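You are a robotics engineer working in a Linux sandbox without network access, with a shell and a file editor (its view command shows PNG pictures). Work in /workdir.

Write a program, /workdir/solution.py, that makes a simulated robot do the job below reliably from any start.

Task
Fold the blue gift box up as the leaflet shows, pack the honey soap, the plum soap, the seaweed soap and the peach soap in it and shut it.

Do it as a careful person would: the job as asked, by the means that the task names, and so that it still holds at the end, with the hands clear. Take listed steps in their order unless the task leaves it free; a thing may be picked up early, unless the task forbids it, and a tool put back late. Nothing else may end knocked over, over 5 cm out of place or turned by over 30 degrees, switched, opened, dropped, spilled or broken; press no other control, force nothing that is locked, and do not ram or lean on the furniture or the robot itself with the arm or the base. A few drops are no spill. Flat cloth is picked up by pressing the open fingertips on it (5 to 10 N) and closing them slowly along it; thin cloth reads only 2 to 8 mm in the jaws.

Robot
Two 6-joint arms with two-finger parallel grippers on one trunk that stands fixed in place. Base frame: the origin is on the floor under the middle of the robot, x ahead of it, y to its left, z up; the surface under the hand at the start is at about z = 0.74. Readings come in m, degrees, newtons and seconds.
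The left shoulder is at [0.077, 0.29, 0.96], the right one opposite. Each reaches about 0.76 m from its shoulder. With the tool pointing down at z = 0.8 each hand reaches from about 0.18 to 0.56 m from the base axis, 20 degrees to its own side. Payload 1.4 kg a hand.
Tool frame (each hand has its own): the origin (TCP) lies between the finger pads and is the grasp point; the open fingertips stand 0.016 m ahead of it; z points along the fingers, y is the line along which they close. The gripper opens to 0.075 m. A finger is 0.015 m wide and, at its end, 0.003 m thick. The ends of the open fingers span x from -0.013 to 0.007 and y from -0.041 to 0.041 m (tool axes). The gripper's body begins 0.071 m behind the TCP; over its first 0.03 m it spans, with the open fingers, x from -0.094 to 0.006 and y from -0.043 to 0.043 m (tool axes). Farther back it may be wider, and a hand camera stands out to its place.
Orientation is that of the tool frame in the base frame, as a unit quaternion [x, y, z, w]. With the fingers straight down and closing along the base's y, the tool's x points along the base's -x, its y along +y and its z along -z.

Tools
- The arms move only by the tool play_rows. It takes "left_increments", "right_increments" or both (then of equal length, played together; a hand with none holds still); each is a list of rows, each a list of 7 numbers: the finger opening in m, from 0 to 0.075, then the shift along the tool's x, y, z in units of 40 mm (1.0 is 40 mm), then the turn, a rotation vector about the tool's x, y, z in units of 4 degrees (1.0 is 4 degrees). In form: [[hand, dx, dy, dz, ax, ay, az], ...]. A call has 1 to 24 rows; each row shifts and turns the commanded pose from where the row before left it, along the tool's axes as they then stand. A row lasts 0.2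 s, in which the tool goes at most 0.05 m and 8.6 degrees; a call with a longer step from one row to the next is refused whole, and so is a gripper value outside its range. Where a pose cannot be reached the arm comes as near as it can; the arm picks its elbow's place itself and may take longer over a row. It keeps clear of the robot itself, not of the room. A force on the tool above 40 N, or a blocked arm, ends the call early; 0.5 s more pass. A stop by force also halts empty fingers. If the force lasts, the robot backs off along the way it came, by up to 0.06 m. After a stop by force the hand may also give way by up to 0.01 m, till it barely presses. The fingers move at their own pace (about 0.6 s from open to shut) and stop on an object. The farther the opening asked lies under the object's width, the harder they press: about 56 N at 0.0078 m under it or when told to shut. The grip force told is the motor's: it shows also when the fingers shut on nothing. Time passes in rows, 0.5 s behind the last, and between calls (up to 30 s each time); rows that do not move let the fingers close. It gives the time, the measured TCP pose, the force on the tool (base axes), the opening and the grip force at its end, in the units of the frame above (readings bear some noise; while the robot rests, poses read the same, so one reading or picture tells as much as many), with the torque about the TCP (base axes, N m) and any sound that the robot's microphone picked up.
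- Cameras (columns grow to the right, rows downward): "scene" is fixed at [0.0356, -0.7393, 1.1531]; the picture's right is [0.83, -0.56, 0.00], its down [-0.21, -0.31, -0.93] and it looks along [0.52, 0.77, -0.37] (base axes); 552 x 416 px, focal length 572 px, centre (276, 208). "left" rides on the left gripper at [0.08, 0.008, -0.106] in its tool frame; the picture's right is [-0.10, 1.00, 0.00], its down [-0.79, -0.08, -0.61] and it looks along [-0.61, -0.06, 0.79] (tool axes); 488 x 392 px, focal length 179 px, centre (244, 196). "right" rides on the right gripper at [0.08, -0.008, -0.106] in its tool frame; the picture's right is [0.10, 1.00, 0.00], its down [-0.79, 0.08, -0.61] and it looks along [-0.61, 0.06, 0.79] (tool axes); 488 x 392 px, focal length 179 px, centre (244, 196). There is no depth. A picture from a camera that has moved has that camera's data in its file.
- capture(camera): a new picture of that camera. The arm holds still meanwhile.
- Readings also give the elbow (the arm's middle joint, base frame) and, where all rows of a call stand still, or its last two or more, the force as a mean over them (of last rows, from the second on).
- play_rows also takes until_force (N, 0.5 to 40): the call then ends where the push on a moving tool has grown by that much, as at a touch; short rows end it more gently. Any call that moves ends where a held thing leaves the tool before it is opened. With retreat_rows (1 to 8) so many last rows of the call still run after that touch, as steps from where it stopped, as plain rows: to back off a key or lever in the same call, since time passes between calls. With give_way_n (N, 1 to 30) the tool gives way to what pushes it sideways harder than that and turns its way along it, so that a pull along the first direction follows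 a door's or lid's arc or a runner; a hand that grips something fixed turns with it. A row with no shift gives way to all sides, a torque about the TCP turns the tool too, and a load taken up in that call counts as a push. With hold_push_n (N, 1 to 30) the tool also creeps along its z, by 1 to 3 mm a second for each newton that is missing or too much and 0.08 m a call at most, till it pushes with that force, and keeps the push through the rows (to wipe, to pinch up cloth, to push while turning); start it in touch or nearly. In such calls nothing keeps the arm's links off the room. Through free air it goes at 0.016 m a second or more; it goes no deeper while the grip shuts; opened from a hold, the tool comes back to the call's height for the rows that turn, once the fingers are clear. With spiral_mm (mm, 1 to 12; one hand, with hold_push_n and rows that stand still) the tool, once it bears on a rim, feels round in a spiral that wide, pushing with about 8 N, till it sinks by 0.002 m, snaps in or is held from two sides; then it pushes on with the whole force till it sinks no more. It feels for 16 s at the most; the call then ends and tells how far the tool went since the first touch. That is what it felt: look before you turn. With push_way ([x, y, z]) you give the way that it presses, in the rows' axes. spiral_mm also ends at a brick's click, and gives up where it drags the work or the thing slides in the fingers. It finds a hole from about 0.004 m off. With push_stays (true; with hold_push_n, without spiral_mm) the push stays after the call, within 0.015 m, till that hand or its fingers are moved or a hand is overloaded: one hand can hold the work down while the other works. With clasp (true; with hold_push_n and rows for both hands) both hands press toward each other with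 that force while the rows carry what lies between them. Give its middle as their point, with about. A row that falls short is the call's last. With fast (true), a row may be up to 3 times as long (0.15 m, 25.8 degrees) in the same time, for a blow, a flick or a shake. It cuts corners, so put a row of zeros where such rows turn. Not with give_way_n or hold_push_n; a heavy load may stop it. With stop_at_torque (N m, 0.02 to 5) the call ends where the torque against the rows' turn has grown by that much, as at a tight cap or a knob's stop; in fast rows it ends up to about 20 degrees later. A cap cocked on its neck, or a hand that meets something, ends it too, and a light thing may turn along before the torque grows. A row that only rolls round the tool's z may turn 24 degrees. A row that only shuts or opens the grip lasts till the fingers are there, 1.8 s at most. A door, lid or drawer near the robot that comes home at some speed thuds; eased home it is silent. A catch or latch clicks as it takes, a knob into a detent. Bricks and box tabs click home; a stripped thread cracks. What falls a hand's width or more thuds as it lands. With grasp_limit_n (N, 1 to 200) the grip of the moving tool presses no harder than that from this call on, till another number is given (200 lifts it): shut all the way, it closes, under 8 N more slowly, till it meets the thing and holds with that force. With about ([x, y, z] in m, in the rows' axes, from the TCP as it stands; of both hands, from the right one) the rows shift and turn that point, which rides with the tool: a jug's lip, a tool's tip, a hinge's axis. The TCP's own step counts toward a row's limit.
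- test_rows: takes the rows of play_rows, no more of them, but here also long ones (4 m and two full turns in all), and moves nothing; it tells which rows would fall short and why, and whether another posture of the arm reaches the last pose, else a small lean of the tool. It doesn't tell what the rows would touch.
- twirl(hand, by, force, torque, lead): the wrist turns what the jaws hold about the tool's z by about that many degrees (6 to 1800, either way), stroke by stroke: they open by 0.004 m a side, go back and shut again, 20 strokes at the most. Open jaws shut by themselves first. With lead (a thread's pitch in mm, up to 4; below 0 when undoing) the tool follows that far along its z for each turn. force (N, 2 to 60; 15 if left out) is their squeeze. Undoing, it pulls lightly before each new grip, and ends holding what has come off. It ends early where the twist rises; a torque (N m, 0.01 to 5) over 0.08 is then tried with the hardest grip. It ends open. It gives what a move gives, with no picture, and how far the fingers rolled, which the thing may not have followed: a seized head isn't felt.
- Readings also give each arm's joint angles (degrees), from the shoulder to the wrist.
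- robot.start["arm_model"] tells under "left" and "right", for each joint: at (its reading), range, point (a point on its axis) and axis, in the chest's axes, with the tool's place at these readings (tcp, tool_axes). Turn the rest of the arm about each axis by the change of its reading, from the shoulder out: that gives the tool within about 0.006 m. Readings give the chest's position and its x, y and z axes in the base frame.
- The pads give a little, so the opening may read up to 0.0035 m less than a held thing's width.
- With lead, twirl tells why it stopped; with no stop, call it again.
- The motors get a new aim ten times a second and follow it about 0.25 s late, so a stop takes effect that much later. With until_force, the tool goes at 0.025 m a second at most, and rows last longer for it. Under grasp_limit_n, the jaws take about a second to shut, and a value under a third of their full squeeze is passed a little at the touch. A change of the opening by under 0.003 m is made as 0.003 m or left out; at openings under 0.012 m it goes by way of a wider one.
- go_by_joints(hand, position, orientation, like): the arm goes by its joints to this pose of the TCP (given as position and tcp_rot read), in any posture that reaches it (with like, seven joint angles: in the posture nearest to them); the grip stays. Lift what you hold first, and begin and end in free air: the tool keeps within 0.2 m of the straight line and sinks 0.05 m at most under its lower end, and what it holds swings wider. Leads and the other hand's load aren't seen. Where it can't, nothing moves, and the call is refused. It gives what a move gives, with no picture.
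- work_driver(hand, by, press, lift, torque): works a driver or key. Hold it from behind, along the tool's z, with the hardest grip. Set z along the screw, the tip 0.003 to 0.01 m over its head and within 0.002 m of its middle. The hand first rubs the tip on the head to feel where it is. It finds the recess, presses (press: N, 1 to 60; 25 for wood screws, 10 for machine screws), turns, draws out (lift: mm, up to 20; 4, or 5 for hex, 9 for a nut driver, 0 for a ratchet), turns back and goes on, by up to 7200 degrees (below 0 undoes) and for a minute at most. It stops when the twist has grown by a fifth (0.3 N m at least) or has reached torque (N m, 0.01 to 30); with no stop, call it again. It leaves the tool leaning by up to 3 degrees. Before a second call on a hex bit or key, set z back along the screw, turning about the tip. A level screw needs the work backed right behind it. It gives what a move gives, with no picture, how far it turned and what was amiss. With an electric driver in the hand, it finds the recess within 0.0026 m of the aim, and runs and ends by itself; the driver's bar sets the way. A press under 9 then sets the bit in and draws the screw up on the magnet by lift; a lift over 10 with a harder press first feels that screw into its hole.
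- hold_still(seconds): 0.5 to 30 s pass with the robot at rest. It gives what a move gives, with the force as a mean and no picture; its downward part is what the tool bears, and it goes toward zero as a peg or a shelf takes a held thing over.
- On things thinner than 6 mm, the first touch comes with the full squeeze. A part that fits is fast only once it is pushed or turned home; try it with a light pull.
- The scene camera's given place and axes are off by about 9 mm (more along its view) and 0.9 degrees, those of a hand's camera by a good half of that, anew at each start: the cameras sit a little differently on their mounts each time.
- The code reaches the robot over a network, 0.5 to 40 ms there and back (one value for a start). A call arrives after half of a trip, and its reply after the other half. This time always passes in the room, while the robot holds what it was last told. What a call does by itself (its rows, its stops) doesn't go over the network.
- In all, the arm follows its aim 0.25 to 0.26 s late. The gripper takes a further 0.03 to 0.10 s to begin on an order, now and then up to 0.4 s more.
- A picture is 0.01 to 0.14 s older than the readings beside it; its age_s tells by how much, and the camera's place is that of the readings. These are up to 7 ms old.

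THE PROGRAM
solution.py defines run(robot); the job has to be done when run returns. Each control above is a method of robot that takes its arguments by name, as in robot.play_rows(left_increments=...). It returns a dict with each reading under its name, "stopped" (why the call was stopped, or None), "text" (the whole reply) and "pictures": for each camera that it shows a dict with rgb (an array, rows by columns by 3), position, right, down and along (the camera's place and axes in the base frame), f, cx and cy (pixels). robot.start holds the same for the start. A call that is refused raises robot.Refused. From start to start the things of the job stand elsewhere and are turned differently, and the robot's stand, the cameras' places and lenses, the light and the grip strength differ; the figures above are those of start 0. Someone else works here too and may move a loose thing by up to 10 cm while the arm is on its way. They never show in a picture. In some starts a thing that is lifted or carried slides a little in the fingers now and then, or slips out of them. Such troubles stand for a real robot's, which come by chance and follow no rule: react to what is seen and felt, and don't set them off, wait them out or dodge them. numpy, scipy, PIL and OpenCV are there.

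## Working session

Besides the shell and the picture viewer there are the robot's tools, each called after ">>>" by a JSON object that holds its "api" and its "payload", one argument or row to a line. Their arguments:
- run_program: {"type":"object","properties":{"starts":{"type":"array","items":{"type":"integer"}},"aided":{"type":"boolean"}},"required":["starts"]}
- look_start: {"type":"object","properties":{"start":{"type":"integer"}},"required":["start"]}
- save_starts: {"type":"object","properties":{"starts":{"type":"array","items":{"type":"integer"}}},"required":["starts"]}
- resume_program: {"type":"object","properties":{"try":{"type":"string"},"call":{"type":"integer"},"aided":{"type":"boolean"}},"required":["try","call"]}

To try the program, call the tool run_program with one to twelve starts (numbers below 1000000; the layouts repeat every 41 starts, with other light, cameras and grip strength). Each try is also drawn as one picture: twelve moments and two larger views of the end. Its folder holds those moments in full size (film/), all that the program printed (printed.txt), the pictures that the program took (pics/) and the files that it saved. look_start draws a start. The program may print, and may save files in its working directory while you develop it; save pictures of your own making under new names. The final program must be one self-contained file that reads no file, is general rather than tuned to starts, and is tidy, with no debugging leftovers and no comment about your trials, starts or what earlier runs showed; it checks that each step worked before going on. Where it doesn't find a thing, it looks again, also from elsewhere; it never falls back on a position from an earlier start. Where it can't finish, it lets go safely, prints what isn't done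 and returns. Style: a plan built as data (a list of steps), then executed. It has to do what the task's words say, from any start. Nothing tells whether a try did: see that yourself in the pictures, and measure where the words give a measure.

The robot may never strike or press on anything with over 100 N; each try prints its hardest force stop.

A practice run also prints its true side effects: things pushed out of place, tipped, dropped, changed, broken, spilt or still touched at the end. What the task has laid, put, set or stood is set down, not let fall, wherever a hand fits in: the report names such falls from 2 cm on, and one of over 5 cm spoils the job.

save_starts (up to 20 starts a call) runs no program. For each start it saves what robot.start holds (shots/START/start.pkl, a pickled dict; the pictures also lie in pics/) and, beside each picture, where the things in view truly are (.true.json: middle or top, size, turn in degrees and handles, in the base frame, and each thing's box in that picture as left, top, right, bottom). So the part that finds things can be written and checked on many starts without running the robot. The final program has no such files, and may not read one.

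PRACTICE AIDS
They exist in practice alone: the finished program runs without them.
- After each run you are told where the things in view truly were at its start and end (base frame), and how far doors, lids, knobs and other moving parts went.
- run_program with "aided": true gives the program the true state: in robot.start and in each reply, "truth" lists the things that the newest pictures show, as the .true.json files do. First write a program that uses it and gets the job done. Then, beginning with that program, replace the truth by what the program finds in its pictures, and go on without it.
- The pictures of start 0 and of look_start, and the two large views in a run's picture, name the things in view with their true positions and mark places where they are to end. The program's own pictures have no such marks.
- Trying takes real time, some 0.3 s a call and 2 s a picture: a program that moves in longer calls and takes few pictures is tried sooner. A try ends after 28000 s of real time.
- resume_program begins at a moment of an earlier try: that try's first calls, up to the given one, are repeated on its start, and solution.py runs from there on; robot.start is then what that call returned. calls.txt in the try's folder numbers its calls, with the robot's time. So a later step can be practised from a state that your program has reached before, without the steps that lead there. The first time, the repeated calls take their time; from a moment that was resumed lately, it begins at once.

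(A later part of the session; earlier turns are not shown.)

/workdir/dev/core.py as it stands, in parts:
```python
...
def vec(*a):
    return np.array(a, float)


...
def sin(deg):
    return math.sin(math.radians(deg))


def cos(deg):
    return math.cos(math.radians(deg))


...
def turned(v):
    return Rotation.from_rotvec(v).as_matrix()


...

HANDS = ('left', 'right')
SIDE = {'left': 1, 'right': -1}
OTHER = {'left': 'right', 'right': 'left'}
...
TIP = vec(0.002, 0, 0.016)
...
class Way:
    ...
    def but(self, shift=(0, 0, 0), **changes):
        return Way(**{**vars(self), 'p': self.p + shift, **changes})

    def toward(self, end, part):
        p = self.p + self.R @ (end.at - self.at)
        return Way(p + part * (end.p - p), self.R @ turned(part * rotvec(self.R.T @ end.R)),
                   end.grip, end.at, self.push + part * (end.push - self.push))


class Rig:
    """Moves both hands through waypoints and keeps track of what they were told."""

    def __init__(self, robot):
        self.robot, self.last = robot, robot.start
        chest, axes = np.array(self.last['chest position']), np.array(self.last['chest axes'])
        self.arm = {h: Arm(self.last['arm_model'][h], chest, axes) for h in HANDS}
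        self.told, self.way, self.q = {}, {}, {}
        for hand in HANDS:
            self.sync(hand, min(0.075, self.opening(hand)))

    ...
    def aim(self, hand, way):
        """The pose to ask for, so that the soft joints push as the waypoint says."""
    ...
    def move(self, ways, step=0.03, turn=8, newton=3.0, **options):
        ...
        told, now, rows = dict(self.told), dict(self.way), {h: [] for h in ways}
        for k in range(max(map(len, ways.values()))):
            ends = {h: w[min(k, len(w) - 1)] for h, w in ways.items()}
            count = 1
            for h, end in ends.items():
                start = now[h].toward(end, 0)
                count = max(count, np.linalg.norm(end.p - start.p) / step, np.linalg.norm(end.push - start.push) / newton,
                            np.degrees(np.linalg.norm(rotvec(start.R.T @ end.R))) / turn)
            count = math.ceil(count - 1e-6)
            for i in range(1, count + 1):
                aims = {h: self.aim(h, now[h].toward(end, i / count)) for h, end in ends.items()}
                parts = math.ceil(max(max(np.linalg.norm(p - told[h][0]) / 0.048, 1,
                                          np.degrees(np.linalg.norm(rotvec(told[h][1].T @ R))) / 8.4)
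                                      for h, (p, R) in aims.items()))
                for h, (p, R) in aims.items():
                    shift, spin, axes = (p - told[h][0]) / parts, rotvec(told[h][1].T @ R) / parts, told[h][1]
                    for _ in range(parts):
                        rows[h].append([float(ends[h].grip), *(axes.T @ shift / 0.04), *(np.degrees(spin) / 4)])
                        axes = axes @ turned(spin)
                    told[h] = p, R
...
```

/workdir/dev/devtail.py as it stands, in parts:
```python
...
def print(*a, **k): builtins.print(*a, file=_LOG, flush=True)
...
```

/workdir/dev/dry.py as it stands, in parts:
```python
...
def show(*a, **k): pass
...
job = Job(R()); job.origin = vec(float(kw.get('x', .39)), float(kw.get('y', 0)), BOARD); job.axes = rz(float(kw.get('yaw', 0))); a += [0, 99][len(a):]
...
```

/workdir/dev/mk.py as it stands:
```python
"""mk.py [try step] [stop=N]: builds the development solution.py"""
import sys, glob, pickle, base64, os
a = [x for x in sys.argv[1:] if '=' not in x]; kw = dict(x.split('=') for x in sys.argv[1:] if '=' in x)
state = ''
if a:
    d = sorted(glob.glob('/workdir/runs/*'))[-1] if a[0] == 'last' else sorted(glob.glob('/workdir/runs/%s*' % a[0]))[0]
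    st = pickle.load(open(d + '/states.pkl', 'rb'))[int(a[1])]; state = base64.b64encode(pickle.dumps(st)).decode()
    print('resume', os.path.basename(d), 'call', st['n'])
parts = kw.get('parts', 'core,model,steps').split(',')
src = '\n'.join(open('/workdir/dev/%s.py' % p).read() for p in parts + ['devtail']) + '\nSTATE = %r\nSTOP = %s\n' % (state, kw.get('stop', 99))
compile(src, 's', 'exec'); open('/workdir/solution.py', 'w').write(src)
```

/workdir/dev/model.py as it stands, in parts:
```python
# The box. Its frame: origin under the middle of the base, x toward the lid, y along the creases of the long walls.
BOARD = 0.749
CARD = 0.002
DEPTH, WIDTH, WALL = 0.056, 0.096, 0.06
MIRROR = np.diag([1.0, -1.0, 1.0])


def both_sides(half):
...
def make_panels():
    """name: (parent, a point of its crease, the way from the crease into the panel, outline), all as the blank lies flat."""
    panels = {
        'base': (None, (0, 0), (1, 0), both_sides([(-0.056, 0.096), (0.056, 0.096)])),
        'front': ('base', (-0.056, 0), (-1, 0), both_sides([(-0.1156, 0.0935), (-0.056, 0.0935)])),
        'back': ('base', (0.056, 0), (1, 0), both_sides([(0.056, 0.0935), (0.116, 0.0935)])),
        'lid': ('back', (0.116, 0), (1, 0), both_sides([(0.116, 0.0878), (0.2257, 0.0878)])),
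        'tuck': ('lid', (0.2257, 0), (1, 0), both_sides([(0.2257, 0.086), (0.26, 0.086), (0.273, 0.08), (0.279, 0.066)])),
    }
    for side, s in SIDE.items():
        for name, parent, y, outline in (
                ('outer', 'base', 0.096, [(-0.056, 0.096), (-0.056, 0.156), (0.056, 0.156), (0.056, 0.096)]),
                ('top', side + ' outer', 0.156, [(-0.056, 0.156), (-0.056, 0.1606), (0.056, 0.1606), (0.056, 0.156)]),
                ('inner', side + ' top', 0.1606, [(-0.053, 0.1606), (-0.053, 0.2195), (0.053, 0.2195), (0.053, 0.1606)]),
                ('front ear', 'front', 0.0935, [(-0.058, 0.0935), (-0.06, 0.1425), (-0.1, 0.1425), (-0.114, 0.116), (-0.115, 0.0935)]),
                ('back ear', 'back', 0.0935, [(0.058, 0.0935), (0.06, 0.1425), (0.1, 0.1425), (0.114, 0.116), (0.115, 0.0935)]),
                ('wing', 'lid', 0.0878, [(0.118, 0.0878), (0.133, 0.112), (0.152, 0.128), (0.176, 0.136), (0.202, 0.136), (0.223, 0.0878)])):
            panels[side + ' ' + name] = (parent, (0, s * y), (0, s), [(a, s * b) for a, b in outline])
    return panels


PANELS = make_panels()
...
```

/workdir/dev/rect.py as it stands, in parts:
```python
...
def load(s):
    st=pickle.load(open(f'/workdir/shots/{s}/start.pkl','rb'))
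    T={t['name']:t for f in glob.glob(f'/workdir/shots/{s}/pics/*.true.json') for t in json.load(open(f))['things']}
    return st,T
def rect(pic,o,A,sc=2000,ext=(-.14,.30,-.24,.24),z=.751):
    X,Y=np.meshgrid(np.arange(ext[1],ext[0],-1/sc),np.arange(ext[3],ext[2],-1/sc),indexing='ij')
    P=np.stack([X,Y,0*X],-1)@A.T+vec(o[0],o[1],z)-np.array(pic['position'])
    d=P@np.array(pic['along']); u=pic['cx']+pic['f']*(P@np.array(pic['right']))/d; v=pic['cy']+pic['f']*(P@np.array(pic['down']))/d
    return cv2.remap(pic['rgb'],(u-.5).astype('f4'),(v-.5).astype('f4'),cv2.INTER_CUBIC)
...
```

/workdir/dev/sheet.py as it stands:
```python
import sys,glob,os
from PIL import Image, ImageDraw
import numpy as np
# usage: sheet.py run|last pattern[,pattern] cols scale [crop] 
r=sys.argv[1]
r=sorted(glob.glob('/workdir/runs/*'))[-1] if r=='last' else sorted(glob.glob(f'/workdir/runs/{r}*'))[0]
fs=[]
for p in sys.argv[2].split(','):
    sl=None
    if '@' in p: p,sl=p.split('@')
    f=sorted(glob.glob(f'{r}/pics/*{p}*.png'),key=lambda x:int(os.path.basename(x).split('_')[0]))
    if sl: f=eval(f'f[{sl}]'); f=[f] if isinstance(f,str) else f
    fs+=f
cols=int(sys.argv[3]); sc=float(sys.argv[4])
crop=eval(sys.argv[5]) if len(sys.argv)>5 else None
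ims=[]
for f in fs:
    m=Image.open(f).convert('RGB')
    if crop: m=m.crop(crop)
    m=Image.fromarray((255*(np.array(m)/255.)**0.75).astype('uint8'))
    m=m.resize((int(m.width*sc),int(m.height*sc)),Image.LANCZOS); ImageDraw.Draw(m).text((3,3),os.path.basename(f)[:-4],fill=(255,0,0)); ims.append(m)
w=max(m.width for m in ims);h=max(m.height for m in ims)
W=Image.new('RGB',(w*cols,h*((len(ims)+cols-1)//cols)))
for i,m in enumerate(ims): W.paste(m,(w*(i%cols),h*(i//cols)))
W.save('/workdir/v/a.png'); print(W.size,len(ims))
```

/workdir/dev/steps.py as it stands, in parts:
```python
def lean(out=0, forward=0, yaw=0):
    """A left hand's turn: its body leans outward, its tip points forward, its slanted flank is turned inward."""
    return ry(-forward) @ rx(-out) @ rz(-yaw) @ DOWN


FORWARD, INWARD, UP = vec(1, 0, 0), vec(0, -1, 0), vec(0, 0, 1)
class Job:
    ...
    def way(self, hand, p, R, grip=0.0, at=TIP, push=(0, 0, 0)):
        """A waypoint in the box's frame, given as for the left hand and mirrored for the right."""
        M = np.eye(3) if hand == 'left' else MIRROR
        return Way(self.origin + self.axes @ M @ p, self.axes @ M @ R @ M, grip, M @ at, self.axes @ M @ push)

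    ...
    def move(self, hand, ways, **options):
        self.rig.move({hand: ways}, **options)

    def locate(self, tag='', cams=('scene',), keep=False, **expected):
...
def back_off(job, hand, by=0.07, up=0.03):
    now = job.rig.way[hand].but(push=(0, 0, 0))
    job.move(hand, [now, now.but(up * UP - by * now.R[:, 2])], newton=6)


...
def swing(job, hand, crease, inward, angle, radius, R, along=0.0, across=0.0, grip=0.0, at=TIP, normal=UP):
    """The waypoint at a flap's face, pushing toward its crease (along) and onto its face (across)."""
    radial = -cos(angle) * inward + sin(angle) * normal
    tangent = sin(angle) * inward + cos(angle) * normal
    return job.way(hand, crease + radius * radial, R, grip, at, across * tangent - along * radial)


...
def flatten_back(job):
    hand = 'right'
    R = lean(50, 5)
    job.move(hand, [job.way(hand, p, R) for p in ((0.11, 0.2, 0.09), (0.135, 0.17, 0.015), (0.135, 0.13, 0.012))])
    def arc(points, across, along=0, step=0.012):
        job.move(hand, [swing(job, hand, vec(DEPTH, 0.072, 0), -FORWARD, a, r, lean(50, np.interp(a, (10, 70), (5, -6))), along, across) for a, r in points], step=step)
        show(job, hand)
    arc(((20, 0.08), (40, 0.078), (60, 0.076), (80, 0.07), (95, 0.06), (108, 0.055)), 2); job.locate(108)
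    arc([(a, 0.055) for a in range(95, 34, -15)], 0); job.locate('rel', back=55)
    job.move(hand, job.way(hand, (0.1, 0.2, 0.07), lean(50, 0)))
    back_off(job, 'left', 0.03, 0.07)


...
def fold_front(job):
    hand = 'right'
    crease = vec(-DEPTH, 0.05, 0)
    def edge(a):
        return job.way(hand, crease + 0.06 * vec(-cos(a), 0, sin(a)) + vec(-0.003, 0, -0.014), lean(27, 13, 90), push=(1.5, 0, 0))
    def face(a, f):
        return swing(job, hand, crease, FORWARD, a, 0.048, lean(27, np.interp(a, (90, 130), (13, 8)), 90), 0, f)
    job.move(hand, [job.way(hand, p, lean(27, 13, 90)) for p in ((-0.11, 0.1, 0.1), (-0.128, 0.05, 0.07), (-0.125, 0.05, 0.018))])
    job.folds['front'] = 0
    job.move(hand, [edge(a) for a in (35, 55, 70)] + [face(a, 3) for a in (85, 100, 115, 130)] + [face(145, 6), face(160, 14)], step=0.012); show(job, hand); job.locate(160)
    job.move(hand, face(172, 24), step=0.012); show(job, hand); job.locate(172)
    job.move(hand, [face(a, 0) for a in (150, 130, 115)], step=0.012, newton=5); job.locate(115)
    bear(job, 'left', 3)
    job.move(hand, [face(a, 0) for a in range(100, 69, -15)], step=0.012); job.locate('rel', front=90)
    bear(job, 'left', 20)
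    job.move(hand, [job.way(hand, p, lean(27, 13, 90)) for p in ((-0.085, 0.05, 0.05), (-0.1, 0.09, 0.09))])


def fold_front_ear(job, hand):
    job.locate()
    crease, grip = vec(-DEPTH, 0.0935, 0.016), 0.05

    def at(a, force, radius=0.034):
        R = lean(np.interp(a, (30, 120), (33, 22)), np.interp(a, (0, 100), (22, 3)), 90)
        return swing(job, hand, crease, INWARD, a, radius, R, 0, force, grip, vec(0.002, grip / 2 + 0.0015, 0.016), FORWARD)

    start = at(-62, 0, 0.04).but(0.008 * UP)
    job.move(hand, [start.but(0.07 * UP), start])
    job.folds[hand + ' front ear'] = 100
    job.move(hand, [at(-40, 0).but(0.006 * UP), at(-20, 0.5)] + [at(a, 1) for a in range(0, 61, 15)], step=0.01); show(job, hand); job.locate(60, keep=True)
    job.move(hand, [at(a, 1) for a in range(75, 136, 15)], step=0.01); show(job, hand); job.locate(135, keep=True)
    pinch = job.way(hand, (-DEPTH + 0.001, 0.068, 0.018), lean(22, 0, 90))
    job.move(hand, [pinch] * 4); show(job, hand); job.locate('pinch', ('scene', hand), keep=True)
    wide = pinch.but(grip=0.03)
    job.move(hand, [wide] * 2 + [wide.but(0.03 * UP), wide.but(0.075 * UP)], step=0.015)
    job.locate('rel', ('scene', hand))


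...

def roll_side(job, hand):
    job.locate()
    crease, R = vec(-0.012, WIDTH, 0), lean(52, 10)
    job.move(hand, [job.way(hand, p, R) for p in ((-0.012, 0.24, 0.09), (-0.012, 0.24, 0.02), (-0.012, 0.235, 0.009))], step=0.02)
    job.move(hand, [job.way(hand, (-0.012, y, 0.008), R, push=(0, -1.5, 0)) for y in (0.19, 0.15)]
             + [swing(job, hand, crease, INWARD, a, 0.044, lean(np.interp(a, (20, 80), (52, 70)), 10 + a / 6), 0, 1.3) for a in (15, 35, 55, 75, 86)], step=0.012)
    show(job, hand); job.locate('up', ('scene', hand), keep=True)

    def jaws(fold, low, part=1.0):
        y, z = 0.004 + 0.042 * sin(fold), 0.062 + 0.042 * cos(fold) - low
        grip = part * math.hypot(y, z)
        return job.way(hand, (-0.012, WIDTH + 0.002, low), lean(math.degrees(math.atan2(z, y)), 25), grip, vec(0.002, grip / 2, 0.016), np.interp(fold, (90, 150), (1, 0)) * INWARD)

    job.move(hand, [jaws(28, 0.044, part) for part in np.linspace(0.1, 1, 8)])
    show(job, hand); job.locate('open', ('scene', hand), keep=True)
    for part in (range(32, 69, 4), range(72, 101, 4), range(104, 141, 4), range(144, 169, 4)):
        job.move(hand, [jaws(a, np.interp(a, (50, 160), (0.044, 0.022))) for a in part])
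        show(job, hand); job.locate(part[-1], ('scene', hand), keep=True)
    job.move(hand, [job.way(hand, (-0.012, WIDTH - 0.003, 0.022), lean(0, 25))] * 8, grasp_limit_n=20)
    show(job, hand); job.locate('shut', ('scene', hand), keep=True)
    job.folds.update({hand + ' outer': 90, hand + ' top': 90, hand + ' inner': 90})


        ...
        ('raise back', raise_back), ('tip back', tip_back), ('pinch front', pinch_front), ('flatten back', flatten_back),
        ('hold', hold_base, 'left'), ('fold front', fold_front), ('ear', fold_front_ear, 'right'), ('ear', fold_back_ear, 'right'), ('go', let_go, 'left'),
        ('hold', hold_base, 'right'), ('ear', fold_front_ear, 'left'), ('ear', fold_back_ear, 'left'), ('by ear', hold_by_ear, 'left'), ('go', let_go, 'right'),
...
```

View /workdir/v/a.png

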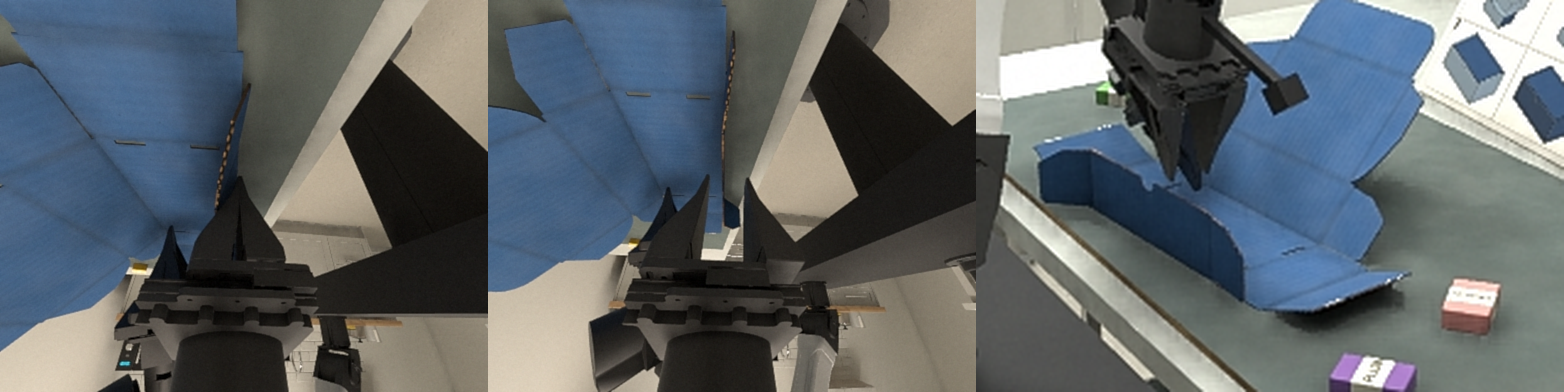

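```bash
cd /workdir && cat dev/rect.py dev/dry.py dev/opt.py; ls runs/032_start23/pics | grep -E 'png' | tr '\n' ' '
```

```text
import sys,pickle,json,glob
exec('\n'.join(open('/workdir/dev/%s.py'%p).read() for p in ('core','model')))
def load(s):
    st=pickle.load(open(f'/workdir/shots/{s}/start.pkl','rb'))
    T={t['name']:t for f in glob.glob(f'/workdir/shots/{s}/pics/*.true.json') for t in json.load(open(f))['things']}
    return st,T
def rect(pic,o,A,sc=2000,ext=(-.14,.30,-.24,.24),z=.751):
    X,Y=np.meshgrid(np.arange(ext[1],ext[0],-1/sc),np.arange(ext[3],ext[2],-1/sc),indexing='ij')
    P=np.stack([X,Y,0*X],-1)@A.T+vec(o[0],o[1],z)-np.array(pic['position'])
    d=P@np.array(pic['along']); u=pic['cx']+pic['f']*(P@np.array(pic['right']))/d; v=pic['cy']+pic['f']*(P@np.array(pic['down']))/d
    return cv2.remap(pic['rgb'],(u-.5).astype('f4'),(v-.5).astype('f4'),cv2.INTER_CUBIC)
if __name__=='__main__':
    ims=[]
    for a in sys.argv[1:]:
        s,c=a.split(':'); st,T=load(s); b=T['blue gift box']
        im=rect(st['pictures'][c],b['centre'],rz(b['yaw']+90)); im=(255*(im/255.)**.7).astype('u1').copy()
        for n,p in PANELS.items():
            pts=np.array([((.24-y)*2000,(.30-x)*2000) for x,y in p[3]]).round().astype('i4'); cv2.polylines(im,[pts],True,(255,255,0),1)
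        ims.append(im)
    cv2.imwrite('/workdir/v/a.png',np.hstack(ims)[...,::-1])
"""dry.py [first step] [last step] : follows the waypoints ideally and reports tight spots"""
import sys, pickle; sys.path.insert(0, '/workdir/dev')
import numpy as np
from fitcoll import frames, gap, stack, centres
SP = np.load('/workdir/dev/spheres.npy'); SP[SP[:, 0] == 3, 4] += .006
kw = dict(x.split('=') for x in sys.argv[1:] if '=' in x); a = [int(x) for x in sys.argv[1:] if '=' not in x]
exec('\n'.join(open('/workdir/dev/%s.py' % p).read() for p in ['core', 'model', 'steps'] + ([kw['x_']] if 'x_' in kw else [])))
import cv2
def cloud(g, h):
    P = []; N = []
    for s in (1, -1):
        for d in np.linspace(0.022, .087, 8):
            for x in np.linspace(.007, -.003 - 1.045 * d, 6):
                for y in (g / 2, g / 2 + .003 + .27 * d * (1 - .5 * (.007 - x) / .1)): P.append((x, s * y, .016 - d)); N.append('finger')
    for x in np.linspace(-.094, .006, 6):
        for y in np.linspace(-.047, .047, 7):
            for z in (-.071, -.1): P.append((x, y, z)); N.append('palm')
    for x in (-.014, .014):
        for y in (-.014, .014):
            for z in (-.014, .014): P.append((.085 + x, y + .008 * SIDE[h], -.11 + z)); N.append('cam')
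    for x in np.linspace(0, .08, 6): P.append((x, 0, -.105)); N.append('rod')
    return np.array(P), N
def panel_dist(P, folds):
    out = {}
    for n, (R, t) in panel_frames(folds).items():
        L = (P - t) @ R; poly = (np.array(PANELS[n][3]) * 1000).astype(np.float32)
        d = np.array([max(0, -cv2.pointPolygonTest(poly, (float(x * 1000), float(y * 1000)), True)) for x, y in L[:, :2]]) / 1000
        out[n] = np.hypot(d, L[:, 2] - .001)
    return out
class Dry(Rig):
    def move(s, ways, **k):
        ways = {h: w if isinstance(w, list) else [w] for h, w in ways.items()}; bad = {}
        def note(key, v, lim):
            if v < lim: bad[key] = min(bad.get(key, 999), round(v))
        for k in range(max(map(len, ways.values()))):
            ends = {h: w[min(k, len(w) - 1)] for h, w in ways.items()}
            for f in (.25, .5, .75, 1):
                now = {h: s.way[h].toward(ends[h], f) if h in ends else s.way[h] for h in HANDS}; F = {}
                for h, w in now.items():
                    q, e = s.arm[h].inverse(w.p - w.R @ w.at, w.R, s.q[h]); s.q[h] = q; F[h] = stack([frames(h, q)])
                    if h not in ends: continue
                    r = s.arm[h].range; m = np.minimum(q - r[:, 0], r[:, 1] - q)
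                    note(h[0] + ' IK', -e * 1000, -1); note('%s J%d' % (h[0], m.argmin() + 1), m.min(), 10)
                    P, N = cloud(w.grip, h); P = (P - w.at) @ w.R.T + w.p; C = centres(F[h], SP)[0][SP[:, 0] < 3]
                    rad = np.r_[np.zeros(len(P)), SP[SP[:, 0] < 3, 4]]; P = np.r_[P, C]; N = N + ['wrist'] * len(C)
                    z = (P[:, 2] - rad - BOARD) * 1000; z[np.array(N) == 'finger'] += 22; note(h[0] + ' low ' + N[z.argmin()], z.min(), 25)
                    note(h[0] + ' near', (P[:, 0] - rad)[P[:, 2] < .88].min() * 1000 if (P[:, 2] < .88).any() else 999, 175)
                    for n, d in panel_dist((P - job.origin) @ job.axes, job.folds).items():
                        d = (d - rad) * 1000; i = d.argmin()
                        if panel_frames(job.folds)[n][0][2, 2] < .99: note('%s %s/%s' % (h[0], N[i], n), d[i], 8)
                note('GAP', gap(F['left'], F['right'], SP)[0] * 1000, 25)
            s.way.update(ends)
        if bad and a[0] <= K: f = sys._getframe(1); f = f.f_back if f.f_code.co_name == 'move' else f; print('   ', f.f_code.co_name, f.f_lineno - OFF, bad)
    def torque(s, h): return np.zeros(3)
    def point(s, h): return s.way[h].p
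    def push(s, h): return s.way[h].push
    def opening(s, h): return s.way[h].grip if h in s.way else .075
OFF = sum(open('/workdir/dev/%s.py' % p).read().count('\n') + 1 for p in ('core', 'model'))
class R: start = pickle.load(open('/workdir/shots/0/start.pkl', 'rb')); T = None
Rig = Dry
def show(*a, **k): pass
def angles(*a, **k): pass
job = Job(R()); job.origin = vec(float(kw.get('x', .39)), float(kw.get('y', 0)), BOARD); job.axes = rz(float(kw.get('yaw', 0))); a += [0, 99][len(a):]
for K, (name, action, *args) in enumerate(PLAN):
    if K > a[1]: break
    if K >= a[0]: print(K, name)
    action(job, *args)
import sys; sys.argv=['x','99','-1']; exec(open('/workdir/dev/dry.py').read())
import itertools
def clear(hand, w, folds, skip=(), low=.02):
    P, N = cloud(w.grip, hand); P = (P - w.at) @ w.R.T + w.p; L = (P - job.origin) @ job.axes; N = np.array(N)
    out = {'board': (L[N != 'finger', 2].min() - low) * 1000}
    for n, (R, t) in panel_frames(folds).items():
        if n in skip or R[2, 2] > .99: continue
        Q = (L - t) @ R; poly = np.array(PANELS[n][3]); e = np.roll(poly, -1, 0) - poly
        d = Q[:, None, :2] - poly; f = np.clip((d * e).sum(-1) / (e * e).sum(-1), 0, 1)
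        dist = np.linalg.norm(d - f[..., None] * e, axis=-1).min(1); cr = e[:, 0] * d[..., 1] - e[:, 1] * d[..., 0]
        dist[(cr >= 0).all(1) | (cr <= 0).all(1)] = 0
        out[n] = np.hypot(dist, Q[:, 2] - .001).min() * 1000
    k = min(out, key=out.get); return round(out[k]), k
000_left.png 000_right.png 000_scene.png 001_scene.png 006_scene.png 017_right.png 024_right.png 037_right.png 044_right.png 051_right.png 058_right.png 077_left.png 083_left.png 091_left.png 097_left.png 120_right.png 125_right.png 133_scene.png 135_scene.png 139_scene.png 141_scene.png 142_right.png 144_scene.png 146_scene.png 151_scene.png 154_scene.png 156_scene.png 158_scene.png 160_scene.png 162_scene.png 171_scene.png 173_scene.png 175_scene.png 177_scene.png 179_scene.png 181_scene.png 183_scene.png 
```

```bash
cd /workdir
python3 - <<'E'
from PIL import Image
o=Image.new('RGB',(1464,784))
for i,n in enumerate(['017_right','091_left']):
    a=Image.open('runs/032_start23/pics/%s.png'%n); o.paste(a.resize((732,588),Image.LANCZOS),(732*i,0))
o.crop((0,0,1464,588)).save('v/a.png')
E
```

```text
(no output)
```

View /workdir/v/a.png

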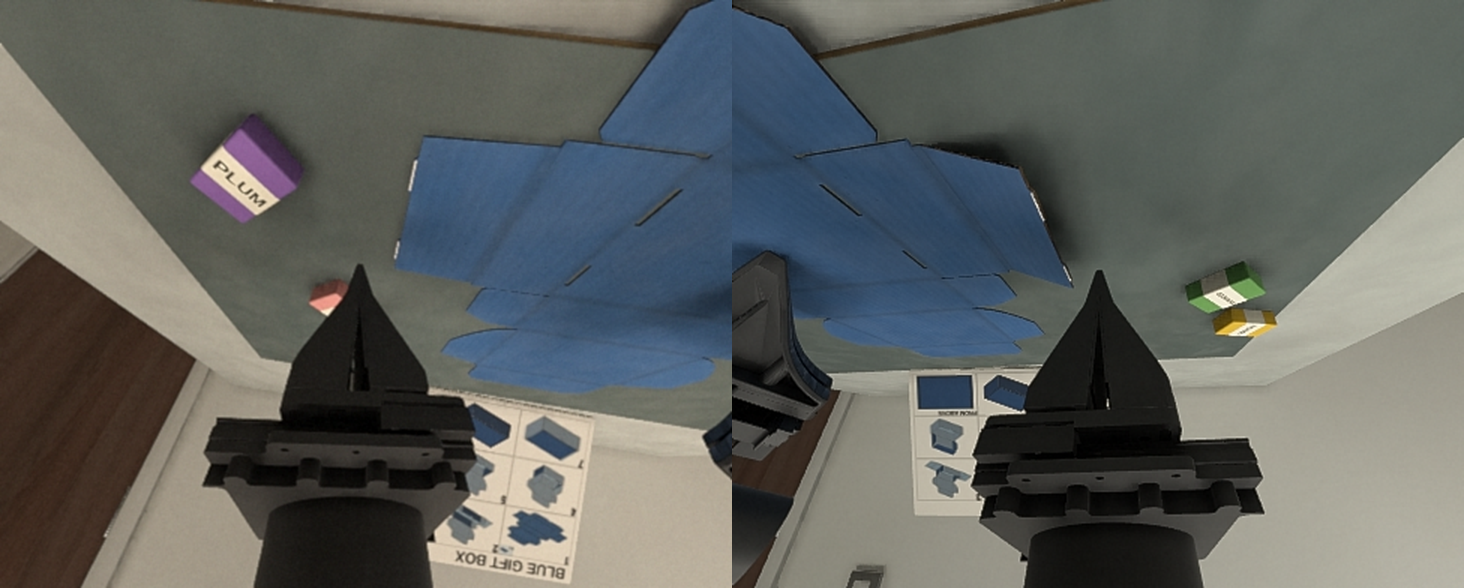

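```bash
cd /workdir && cat > dev/rect2.py <<'E'
import sys,json
sys.argv=sys.argv[:1]; __name__='x'
exec(open('/workdir/dev/rect.py').read())
def pic(path):
    d=json.load(open(path+'.json')); d['rgb']=cv2.imread(path+'.png')[...,::-1].copy(); return d
E
python3 - <<'E'
exec(open('/workdir/dev/rect2.py').read())
print(open('/workdir/runs/032_start23/pics/017_right.json').read()[:600])
st,T=load(23); b=T['blue gift box']
import re
print([l for l in open('/workdir/runs/032_start23/log.txt') if '#' in l][:6])
E
```

```text
{"position": [0.2811, -0.249, 0.8827], "right": [-0.0609, 0.9915, -0.115], "down": [0.5342, 0.1297, 0.8353], "along": [0.8432, -0.0106, -0.5376], "f": 179.2, "cx": 244.0, "cy": 196.0, "age_s": 0.028}
['STEP 0 drag #0\n', '  #1   [0.444, -0.01, 0.75] -90.0 \n', '  #5   [0.392, -0.011, 0.75] -90.0 \n', 'STEP 1 pry right #5\n', '  #14 lift  [0.392, -0.011, 0.75] -90.0 \n', '  #19 widen  [0.392, -0.011, 0.75] -90.0 \n']
```

```bash
cd /workdir && python3 - <<'E'
exec(open('/workdir/dev/rect2.py').read())
p=pic('/workdir/runs/032_start23/pics/017_right')
# correspondences picked in the 1.5x picture: inner wall corners, slot ends, outer wall root
px=np.array([(424,136),(397,268),(566,143),(710,156),(682,189),(637,224),(588,266),(567,284)])/1.5
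P=np.array([(-.053,-.2195),(.053,-.2195),(-.056,-.156),(-.056,-.096),(-.038,-.092),(-.02,-.092),(.02,-.092),(.038,-.092)])
R0=np.array([p['right'],p['down'],p['along']]); c0=np.array(p['position'])-vec(.392,-.011,.751)
def proj(x,P):
    Q=(np.c_[P,0*P[:,0]]-c0-x[:3])@(turned(x[3:])@R0).T; return Q[:,:2]/Q[:,2:]*179.2+(244,196)
r=least_squares(lambda x:np.r_[(proj(x,P)-px).ravel(),x[:3]*100],np.zeros(6)); print(r.x.round(4),np.degrees(r.x[3:]).round(1),(proj(r.x,P)-px).round(1).tolist())
sc=5000; X,Y=np.meshgrid(np.arange(.0,-.13,-1/sc),np.arange(-.06,-.24,-1/sc),indexing='ij')
uv=proj(r.x,np.c_[X.ravel(),Y.ravel()]).reshape(*X.shape,2).astype('f4')-.5
im=cv2.remap(p['rgb'],uv[...,0],uv[...,1],cv2.INTER_CUBIC); im=(255*(im/255.)**.6).astype('u1').copy()
for n,q in PANELS.items():
    pts=np.array([((-.06-y)*sc,(0-x)*sc) for x,y in q[3]]).round().astype('i4'); cv2.polylines(im,[pts],True,(255,255,0),1)
cv2.imwrite('/workdir/v/a.png',im[...,::-1])
E
```

```text
[-0.0093  0.0081 -0.001   0.0183  0.0372  0.0045] [1.  2.1 0.3] [[-0.9, -1.3], [-1.6, 1.4], [0.9, -0.3], [-0.6, 1.1], [-3.7, 3.0], [3.9, -1.9], [0.5, -0.2], [2.4, -2.3]]
```

View /workdir/v/a.png

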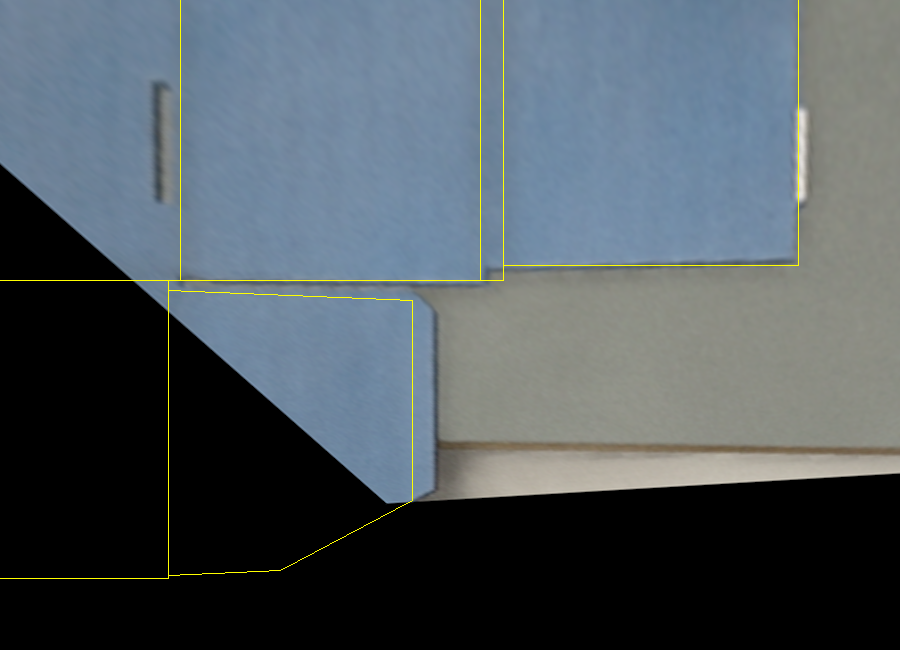

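```bash
cd /workdir
python3 - <<'E'
import re
m=open('dev/model.py').read()
m=m.replace("[(-0.058, 0.0935), (-0.06, 0.1425), (-0.1, 0.1425), (-0.114, 0.116), (-0.115, 0.0935)]","[(-x, y) for x, y in EAR]")
m=m.replace("[(0.058, 0.0935), (0.06, 0.1425), (0.1, 0.1425), (0.114, 0.116), (0.115, 0.0935)]","EAR")
m=m.replace("MIRROR = np.diag([1.0, -1.0, 1.0])\n","MIRROR = np.diag([1.0, -1.0, 1.0])\nEAR = [(0.057, 0.0935), (0.057, 0.142), (0.062, 0.147), (0.098, 0.147), (0.114, 0.116), (0.115, 0.0935)]\n")
open('dev/model.py','w').write(m)
s=open('dev/steps.py').read()
a=s.index('def fold_front_ear'); b=s.index('def roll_side')
s=s[:a]+'''def wall_axes(wall, angle):
    """A long wall's crease, the way up it, and its inward normal."""
    s = 1 if wall == 'back' else -1
    return s * DEPTH * FORWARD, s * cos(angle) * FORWARD + sin(angle) * UP, -s * sin(angle) * FORWARD + cos(angle) * UP


def on_front(job, hand, angle, grip=0.0, back=0.0, force=0):
    crease, up, _ = wall_axes('front', angle)
    R = lean(30, 90 - angle, 90)
    return job.way(hand, crease - 0.046 * INWARD + 0.042 * up - back * R[:, 2], R, grip, vec(0, 0, 0), -force * up)


def hold_front(job, hand):
    job.locate()
    angle = job.folds['front']
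    job.move(hand, [on_front(job, hand, angle, 0.035, back) for back in (0.09, 0.05)])
    job.move(hand, on_front(job, hand, angle, 0.035), step=0.012)
    job.move(hand, [on_front(job, hand, angle)] * 4 + [on_front(job, hand, angle, force=8)], grasp_limit_n=40)
    show(job, hand)


def release(job, hand, by=0.06):
    now = job.rig.way[hand].but(push=(0, 0, 0))
    job.move(hand, [now] + [now.but(grip=0.025)] * 2, newton=6)
    back_off(job, hand, by, 0.02)


EAR_LEANS = {'front': ((0, 60, 100, 170), (24, 38, 42, 30), (26, 15, 5, -2), (90, 90, 90, 90)),
             'back': ((0, 60, 120, 170), (54, 50, 35, 22), (0, 12, 28, 30), (0, 35, 70, 80))}


def fold_ear(job, hand, wall):
    holder = OTHER[hand]
    job.move(holder, on_front(job, holder, 72 if wall == 'front' else 90, force=8), turn=5)
    job.locate()
    crease, up, normal = wall_axes(wall, job.folds[wall])
    crease = crease - 0.0935 * INWARD + 0.026 * up
    knots, *turns = EAR_LEANS[wall]

    def at(a, force=0, radius=0.036):
        return swing(job, hand, crease, INWARD, a, radius, lean(*(np.interp(a, knots, t) for t in turns)), 0, force, normal=normal)

    first = round(job.folds.get(hand + ' ' + wall + ' ear', 0)) - 22
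    start = at(first, 0, 0.04)
    above = 0.06 * UP if wall == 'front' else -0.05 * start.R[:, 2]
    job.move(hand, [start.but(above + 0.04 * UP), start.but(above), start])
    job.folds[hand + ' ' + wall + ' ear'] = 100
    job.move(hand, [at(a, 1) for a in np.linspace(first + 15, 135, 10)], step=0.01); show(job, hand); job.locate(135, keep=True)
    job.move(hand, [at(a, 1.4) for a in (150, 165, 176)], step=0.01); show(job, hand); job.locate(176, ('scene', hand), keep=True)
    job.move(hand, [at(a) for a in range(150, 74, -15)], step=0.015)
    back_off(job, hand, 0.06, 0.05)
    job.locate('rel', ('scene', hand))


def hold_by_ear(job, hand):
    job.locate()

    def grasp(angle, grip, back=0.0, force=0):
        crease, up, normal = wall_axes('back', angle)
        R = lean(6, np.interp(angle, (30, 92), (0, 20)))
        return job.way(hand, crease - 0.0915 * INWARD + 0.033 * up + 0.032 * normal - back * R[:, 2], R, grip, vec(0, 0, 0), -force * UP)

    angle = job.folds['back']
    job.move(hand, [grasp(angle, 0.04, 0.08), grasp(angle, 0.04, 0.04)])
    job.move(hand, grasp(angle, 0.04), step=0.012)
    job.move(hand, [grasp(angle, 0)] * 6, grasp_limit_n=10); show(job, hand); job.locate('pinched', ('scene', hand), keep=True)
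    job.move(hand, [grasp(a, 0, 0, 2) for a in np.linspace(angle, 92, 5)] + [grasp(92, 0, 0, 6)], step=0.008, turn=5)
    show(job, hand); job.locate('upright', ('scene', hand), back=90, lid=-25)
    job.move(hand, [grasp(92, 0, 0, 6)] * 2 + [grasp(92, 0, 0, 14)], grasp_limit_n=50)
    show(job, hand); job.locate('firm', ('scene', hand))


'''+s[b:]
a=s.index("        ('hold', hold_base, 'left'), ('fold front'")
s=s[:a]+'''        ('hold', hold_base, 'left'), ('fold front', fold_front), ('go', let_go, 'left'), ('hold', hold_front, 'left'),
        ('ear', fold_ear, 'right', 'front'), ('ear', fold_ear, 'right', 'back'), ('hold', hold_front, 'right'), ('go', release, 'left'),
        ('ear', fold_ear, 'left', 'front'), ('ear', fold_ear, 'left', 'back'), ('by ear', hold_by_ear, 'left'), ('go', release, 'right'),
        ('roll', roll_side, 'right'), ('release', test_release, 'right')]
'''
s=s.replace("job.locate('rel', front=90)","job.locate('rel', front=90, left_front_ear=-39, right_front_ear=-39)").replace("job.locate('rel', back=55)","job.locate('rel', back=48)")
open('dev/steps.py','w').write(s)
E
python3 dev/dry.py 10 21
```

```text
   stroke -5 [0, 0, 0] 2
   stroke 18 [0, 0] 1
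   stroke -5 [0, 0, 0] 2
   stroke 18 [0, 0] 1
   stroke -5 [0, 0, 0] 2
   stroke 18 [0, 0] 1
10 go
11 hold
    hold_front 230 {'l finger/front': 0}
12 ear
    fold_ear 246 {'l finger/front': 0}
    fold_ear 258 {'r finger/right front ear': 6}
    fold_ear 260 {'r finger/right front ear': 0}
    fold_ear 261 {'r finger/right front ear': 0, 'r finger/front': 0, 'GAP': 11}
    fold_ear 262 {'r finger/front': 0, 'r finger/right front ear': 0, 'GAP': 13}
    back_off 44 {'r finger/right front ear': 5}
13 ear
    fold_ear 246 {'l finger/front': 0}
    fold_ear 258 {'r low palm': 22, 'r finger/right back ear': 2}
    fold_ear 260 {'r low palm': 24, 'r finger/right back ear': 0, 'GAP': 20}
    fold_ear 261 {'r finger/right back ear': 0, 'GAP': 10}
    fold_ear 262 {'r finger/right back ear': 0, 'GAP': 10}
14 hold
    hold_front 229 {'GAP': -8}
    hold_front 230 {'r finger/front': 0, 'GAP': -8}
15 go
    release 236 {'l finger/front': 0, 'GAP': -8}
    back_off 44 {'GAP': -8}
16 ear
    fold_ear 246 {'r finger/front': 0}
    fold_ear 258 {'l finger/left front ear': 6}
    fold_ear 260 {'l finger/left front ear': 0}
    fold_ear 261 {'l finger/left front ear': 0, 'l finger/front': 0, 'GAP': 11}
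    fold_ear 262 {'l finger/front': 0, 'l finger/left front ear': 0, 'GAP': 13}
    back_off 44 {'l finger/left front ear': 5}
17 ear
    fold_ear 246 {'r finger/front': 0}
    fold_ear 258 {'l low palm': 22, 'l finger/left back ear': 2}
    fold_ear 260 {'l low palm': 24, 'l finger/left back ear': 0, 'GAP': 20}
    fold_ear 261 {'l finger/left back ear': 0, 'GAP': 10}
    fold_ear 262 {'l finger/left back ear': 0, 'GAP': 10}
18 by ear
    hold_by_ear 278 {'l finger/left back ear': 2}
    hold_by_ear 279 {'l finger/left back ear': 1}
    hold_by_ear 281 {'l finger/back': 5, 'l finger/lid': 2, 'l finger/left back ear': 0, 'l palm/left wing': 0}
19 go
    release 236 {'r finger/front': 0}
20 roll
    roll_side 288 {'r low palm': 25}
    roll_side 289 {'r low palm': 24, 'r finger/right inner': 0, 'r palm/right inner': 6, 'r low cam': 20}
    roll_side 298 {'r low cam': 22}
    roll_side 301 {'r finger/right front ear': 2}
    roll_side 303 {'r finger/right front ear': 0}
21 release
    test_release 309 {'r finger/right front ear': 8}
    back_off 44 {'r finger/right front ear': 8}
```

```bash
cd /workdir && sed -i "s/R = lean(30, 90 - angle, 90)/R = lean(42, 90 - angle, 90)/; s/crease - 0.046 \* INWARD + 0.042 \* up/crease - 0.054 * INWARD + 0.044 * up/" dev/steps.py && python3 dev/dry.py 10 17 | grep -E 'GAP|IK|J[0-9]|low|near|^[0-9]' ; python3 dev/mk.py 040_start23 10
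```

```text
10 go
11 hold
12 ear
13 ear
    fold_ear 258 {'r low palm': 22, 'r finger/right back ear': 2}
    fold_ear 260 {'r low palm': 24, 'r finger/right back ear': 0}
14 hold
15 go
16 ear
17 ear
    fold_ear 258 {'l low palm': 22, 'l finger/left back ear': 2}
    fold_ear 260 {'l low palm': 24, 'l finger/left back ear': 0}
resume 040_start23 call 147
```

>>> {"api": "resume_program", "payload": {
  "try": "040_start23",
  "call": 147,
  "aided": true
}}

```text
start 23: the program ran to its end; ended at 288 s after 11 calls; force stops 1, the hardest at 81 N; side effects: gift box front is still touched; picture: runs/041_start23/film.png
truly, at the start (base frame, m): blue gift box middle [0.444, -0.01, 0.75], turned -90.0 degrees; honey soap middle [0.576, 0.369, 0.758], turned -109.0 degrees; blue gift box inside top [0.448, -0.01, 0.751], turned -90.0 degrees; plum soap middle [0.37, -0.324, 0.758], turned -51.0 degrees; seaweed soap middle [0.493, 0.327, 0.758], turned 129.0 degrees; peach soap middle [0.5, -0.272, 0.758], turned 41.0 degrees; blue gift box right front ear middle [0.36, -0.128, 0.75], turned to -0.0 degrees (shut 90.0, open 0.0); blue gift box front wall middle [0.358, -0.01, 0.75], turned to 0.0 degrees (shut 90.0, open 0.0); blue gift box right outer wall middle [0.444, -0.136, 0.75], turned to 0.0 degrees (shut 90.0, open 0.0); blue gift box right wall top middle [0.444, -0.168, 0.75], turned to -0.0 degrees (shut 90.0, open 0.0); blue gift box left front ear middle [0.36, 0.108, 0.75], turned to -0.0 degrees (shut 90.0, open 0.0); blue gift box right inner wall middle [0.444, -0.2, 0.75], turned to -0.0 degrees (shut 90.0, open 0.0); blue gift box left outer wall middle [0.444, 0.116, 0.75], turned to 0.0 degrees (shut 90.0,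 open 0.0); blue gift box right back ear middle [0.528, -0.128, 0.75], turned to 0.0 degrees (shut 90.0, open 0.0); blue gift box back wall middle [0.53, -0.01, 0.75], turned to -0.0 degrees (shut 90.0, open 0.0); gift box work board middle [0.528, -0.01, 0.744], turned -90.0 degrees
truly, at the end (base frame, m): blue gift box middle [0.407, -0.013, 0.755], turned -84.0 degrees; honey soap middle [0.576, 0.369, 0.758], turned -109.0 degrees; blue gift box inside top [0.411, -0.013, 0.755], turned -84.0 degrees; plum soap middle [0.37, -0.324, 0.758], turned -51.0 degrees; seaweed soap middle [0.493, 0.327, 0.758], turned 129.0 degrees; peach soap middle [0.5, -0.272, 0.758], turned 41.0 degrees; blue gift box right front ear middle [0.338, -0.132, 0.781], turned to -39.4 degrees (shut 90.0, open 0.0); blue gift box front wall middle [0.341, -0.019, 0.786], turned to 66.2 degrees (shut 90.0, open 0.0); blue gift box left front ear middle [0.318, 0.094, 0.778], turned to -29.7 degrees (shut 90.0, open 0.0); blue gift box left outer wall middle [0.394, 0.112, 0.753], turned to 1.0 degrees (shut 90.0, open 0.0); blue gift box right outer wall middle [0.419, -0.138, 0.757], turned to 0.0 degrees (shut 90.0, open 0.0); blue gift box right wall top middle [0.423, -0.17, 0.757], turned to 1.1 degrees (shut 90.0, open 0.0); blue gift box right inner wall middle [0.426, -0.2, 0.769], turned to 20.2 degrees (shut 90.0, open 0.0); blue gift box left inner wall middle [0.389, 0.174, 0.765], turned to 23.7 degrees (shut 90.0, open 0.0); blue gift box back wall middle [0.484, -0.005, 0.772], turned to 46.2 degrees (shut 90.0, open 0.0); blue gift box left back ear middle [0.471, 0.112, 0.769], turned to 0.1 degrees (shut 90.0, open 0.0)
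truly, parts that move: blue gift box right front ear turns from 90 (shut) to 0 (open) degrees: -0 at the start, -77.8 to -0 on the way, -39.4 at the end; blue gift box front wall turns from 90 (shut) to 0 (open) degrees: 0 at the start, 0 to 165.3 on the way, 66.2 at the end; blue gift box right outer wall turns from 90 (shut) to 0 (open) degrees: 0 at the start, 0 to 0.3 on the way, 0 at the end; blue gift box right wall top turns from 90 (shut) to 0 (open) degrees: -0 at the start, -0 to 1.1 on the way, 1.1 at the end; blue gift box left front ear turns from 90 (shut) to 0 (open) degrees: -0 at the start, -77.8 to -0 on the way, -29.7 at the end; blue gift box right inner wall turns from 90 (shut) to 0 (open) degrees: -0 at the start, -0 to 20.2 on the way, 20.2 at the end; blue gift box left outer wall turns from 90 (shut) to 0 (open) degrees: 0 at the start, 0 to 1 on the way, 1 at the end; blue gift box right back ear turns from 90 (shut) to 0 (open) degrees: 0 at the start, 0 to 0.1 on the way, 0.1 at the end
```

```bash
cd /workdir && dev/log
```

```text
STEP 10 go #147
STEP 11 hold #148
  #149  bw=48 fw=89 lfe=-39 liw=24 rfe=-39 riw=20 rlw=28 rwt=1 [0.401, -0.014, 0.75] -86.0 
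 t285  l [-57.  54.  44.] err [-1.  3. -2.] F [-0.2 -0.1 -7.3] g1.9
STEP 12 ear #152
  #154  bw=47 fw=67 lfe=-34 liw=24 rfe=-43 riw=20 rlw=28 rwt=1 [0.402, -0.016, 0.754] -86.0 3
   NOTE 155 stops so far: 1, the hardest at 81 N
   NOTE 155 stopped in row 6 (right hand): the force on the tool passed its limit at 81 N (the readings are from after the stop); the commanded pose is now the me
FAILED Trouble('a move ended early: stopped in row 6 (right hand): the force on the tool passed its limit at 81 N (the readings are from after the stop); the commanded pose is now the measured one')
[('fold_ear', 'job.move(hand, [start.but(above + 0.04 * UP), start.but(above), start]'), ('move', 'self.rig.move({hand: ways}, **options)')]
  #158 end bw=46 fw=66 lfe=-30 liw=24 rfe=-39 riw=20 rlw=28 rwt=1 [0.407, -0.013, 0.755] -84.0 3
```

```bash
cd /workdir && tail -12 runs/041_start23/calls.txt | cut -c1-200; grep -n "stopped" -A3 runs/041_start23/printed.txt | head; python3 dev/sheet.py last "scene@-2:,right@-1:,left@-1:" 4 0.8
```

```text
147 276.3 s play_rows
148 278.4 s play_rows
149 278.4 s capture
150 280.2 s play_rows
151 281.7 s play_rows
152 284.6 s play_rows
153 285.9 s play_rows
154 286.0 s capture
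155 287.7 s play_rows
156 287.7 s capture
157 287.7 s capture
158 287.8 s capture
(1764, 332) 4
```

View /workdir/v/a.png

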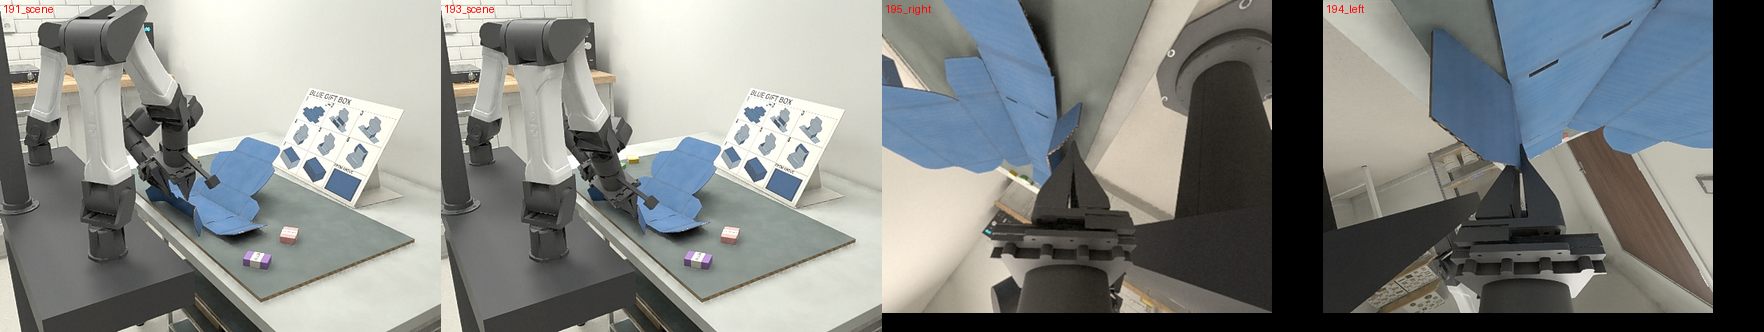

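```bash
cd /workdir && grep -v '^$' runs/041_start23/printed.txt | tail -5 | cut -c1-400; python3 - <<'E'
exec(open('/workdir/dev/rect2.py').read())
p=pic('/workdir/runs/041_start23/pics/195_right')
C=np.array([p['right'],p['down'],p['along']]).T
Ct=np.array([[0.10,1.0,0],[-0.79,0.08,-0.61],[-0.61,0.06,0.79]]).T
R=C@np.linalg.inv(Ct); t=np.array(p['position'])-R@vec(.08,-.008,-.106); print('tcp',t,'tip',t+R@TIP,'z',R[:,2])
E
```

```text
tcp [ 0.30595649 -0.13939149  0.81719468] tip [ 0.31242948 -0.13430964  0.80329481] z [ 0.37521706  0.42993961 -0.82345861]
```

```bash
cd /workdir
python3 - <<'E'
s=open('dev/core.py').read()
s=s.replace('''            count = math.ceil(count - 1e-6)
            for i in range(1, count + 1):
                aims = {h: self.aim(h, now[h].toward(end, i / count)) for h, end in ends.items()}
''','''            count, done = math.ceil(count - 1e-6), 0.0
            while done < 1 - 1e-6:
                done = min(1.0, done + min(1 / count, *(now[h].gentle(end, done) for h, end in ends.items())))
                aims = {h: self.aim(h, now[h].toward(end, done)) for h, end in ends.items()}
''')
s=s.replace('''

class Rig:''','''
    def gentle(self, end, part):
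        """How much of the way one row may cover, so that the fingers near the board slowly."""
        start, here, last = (self.toward(end, f).height() for f in (0, part, 1))
        return max(0.005, 0.4 * (here - 0.008)) / max(start - last, 1e-6)

    def height(self):
        tips = [TIP + (0, side * self.grip / 2, 0) - self.at for side in (-1, 1)]
        return min((self.p + self.R @ tip)[2] for tip in tips) - BOARD


class Rig:''')
s=s.replace("HANDS = (","BOARD = 0.749\nHANDS = (")
open('dev/core.py','w').write(s)
m=open('dev/model.py').read().replace("BOARD = 0.749\n",""); open('dev/model.py','w').write(m)
s=open('dev/steps.py').read()
s=s.replace("[on_front(job, hand, angle)] * 4 + [on_front(job, hand, angle, force=8)], grasp_limit_n=40","[on_front(job, hand, angle)] * 6 + [on_front(job, hand, angle, force=8)], grasp_limit_n=15")
s=s.replace("72 if wall == 'front' else 90","77 if wall == 'front' else 90")
s=s.replace("return swing(job, hand, crease, INWARD, a, radius, lean(*(np.interp(a, knots, t) for t in turns)), 0, force, normal=normal)",
"return swing(job, hand, crease + np.interp(a, (-50, 0), (0.008, 0)) * up, INWARD, a, radius, lean(*(np.interp(a, knots, t) for t in turns)), 0, force, normal=normal)")
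open('dev/steps.py','w').write(s)
E
python3 dev/mk.py 040_start23 10
```

```text
resume 040_start23 call 147
```

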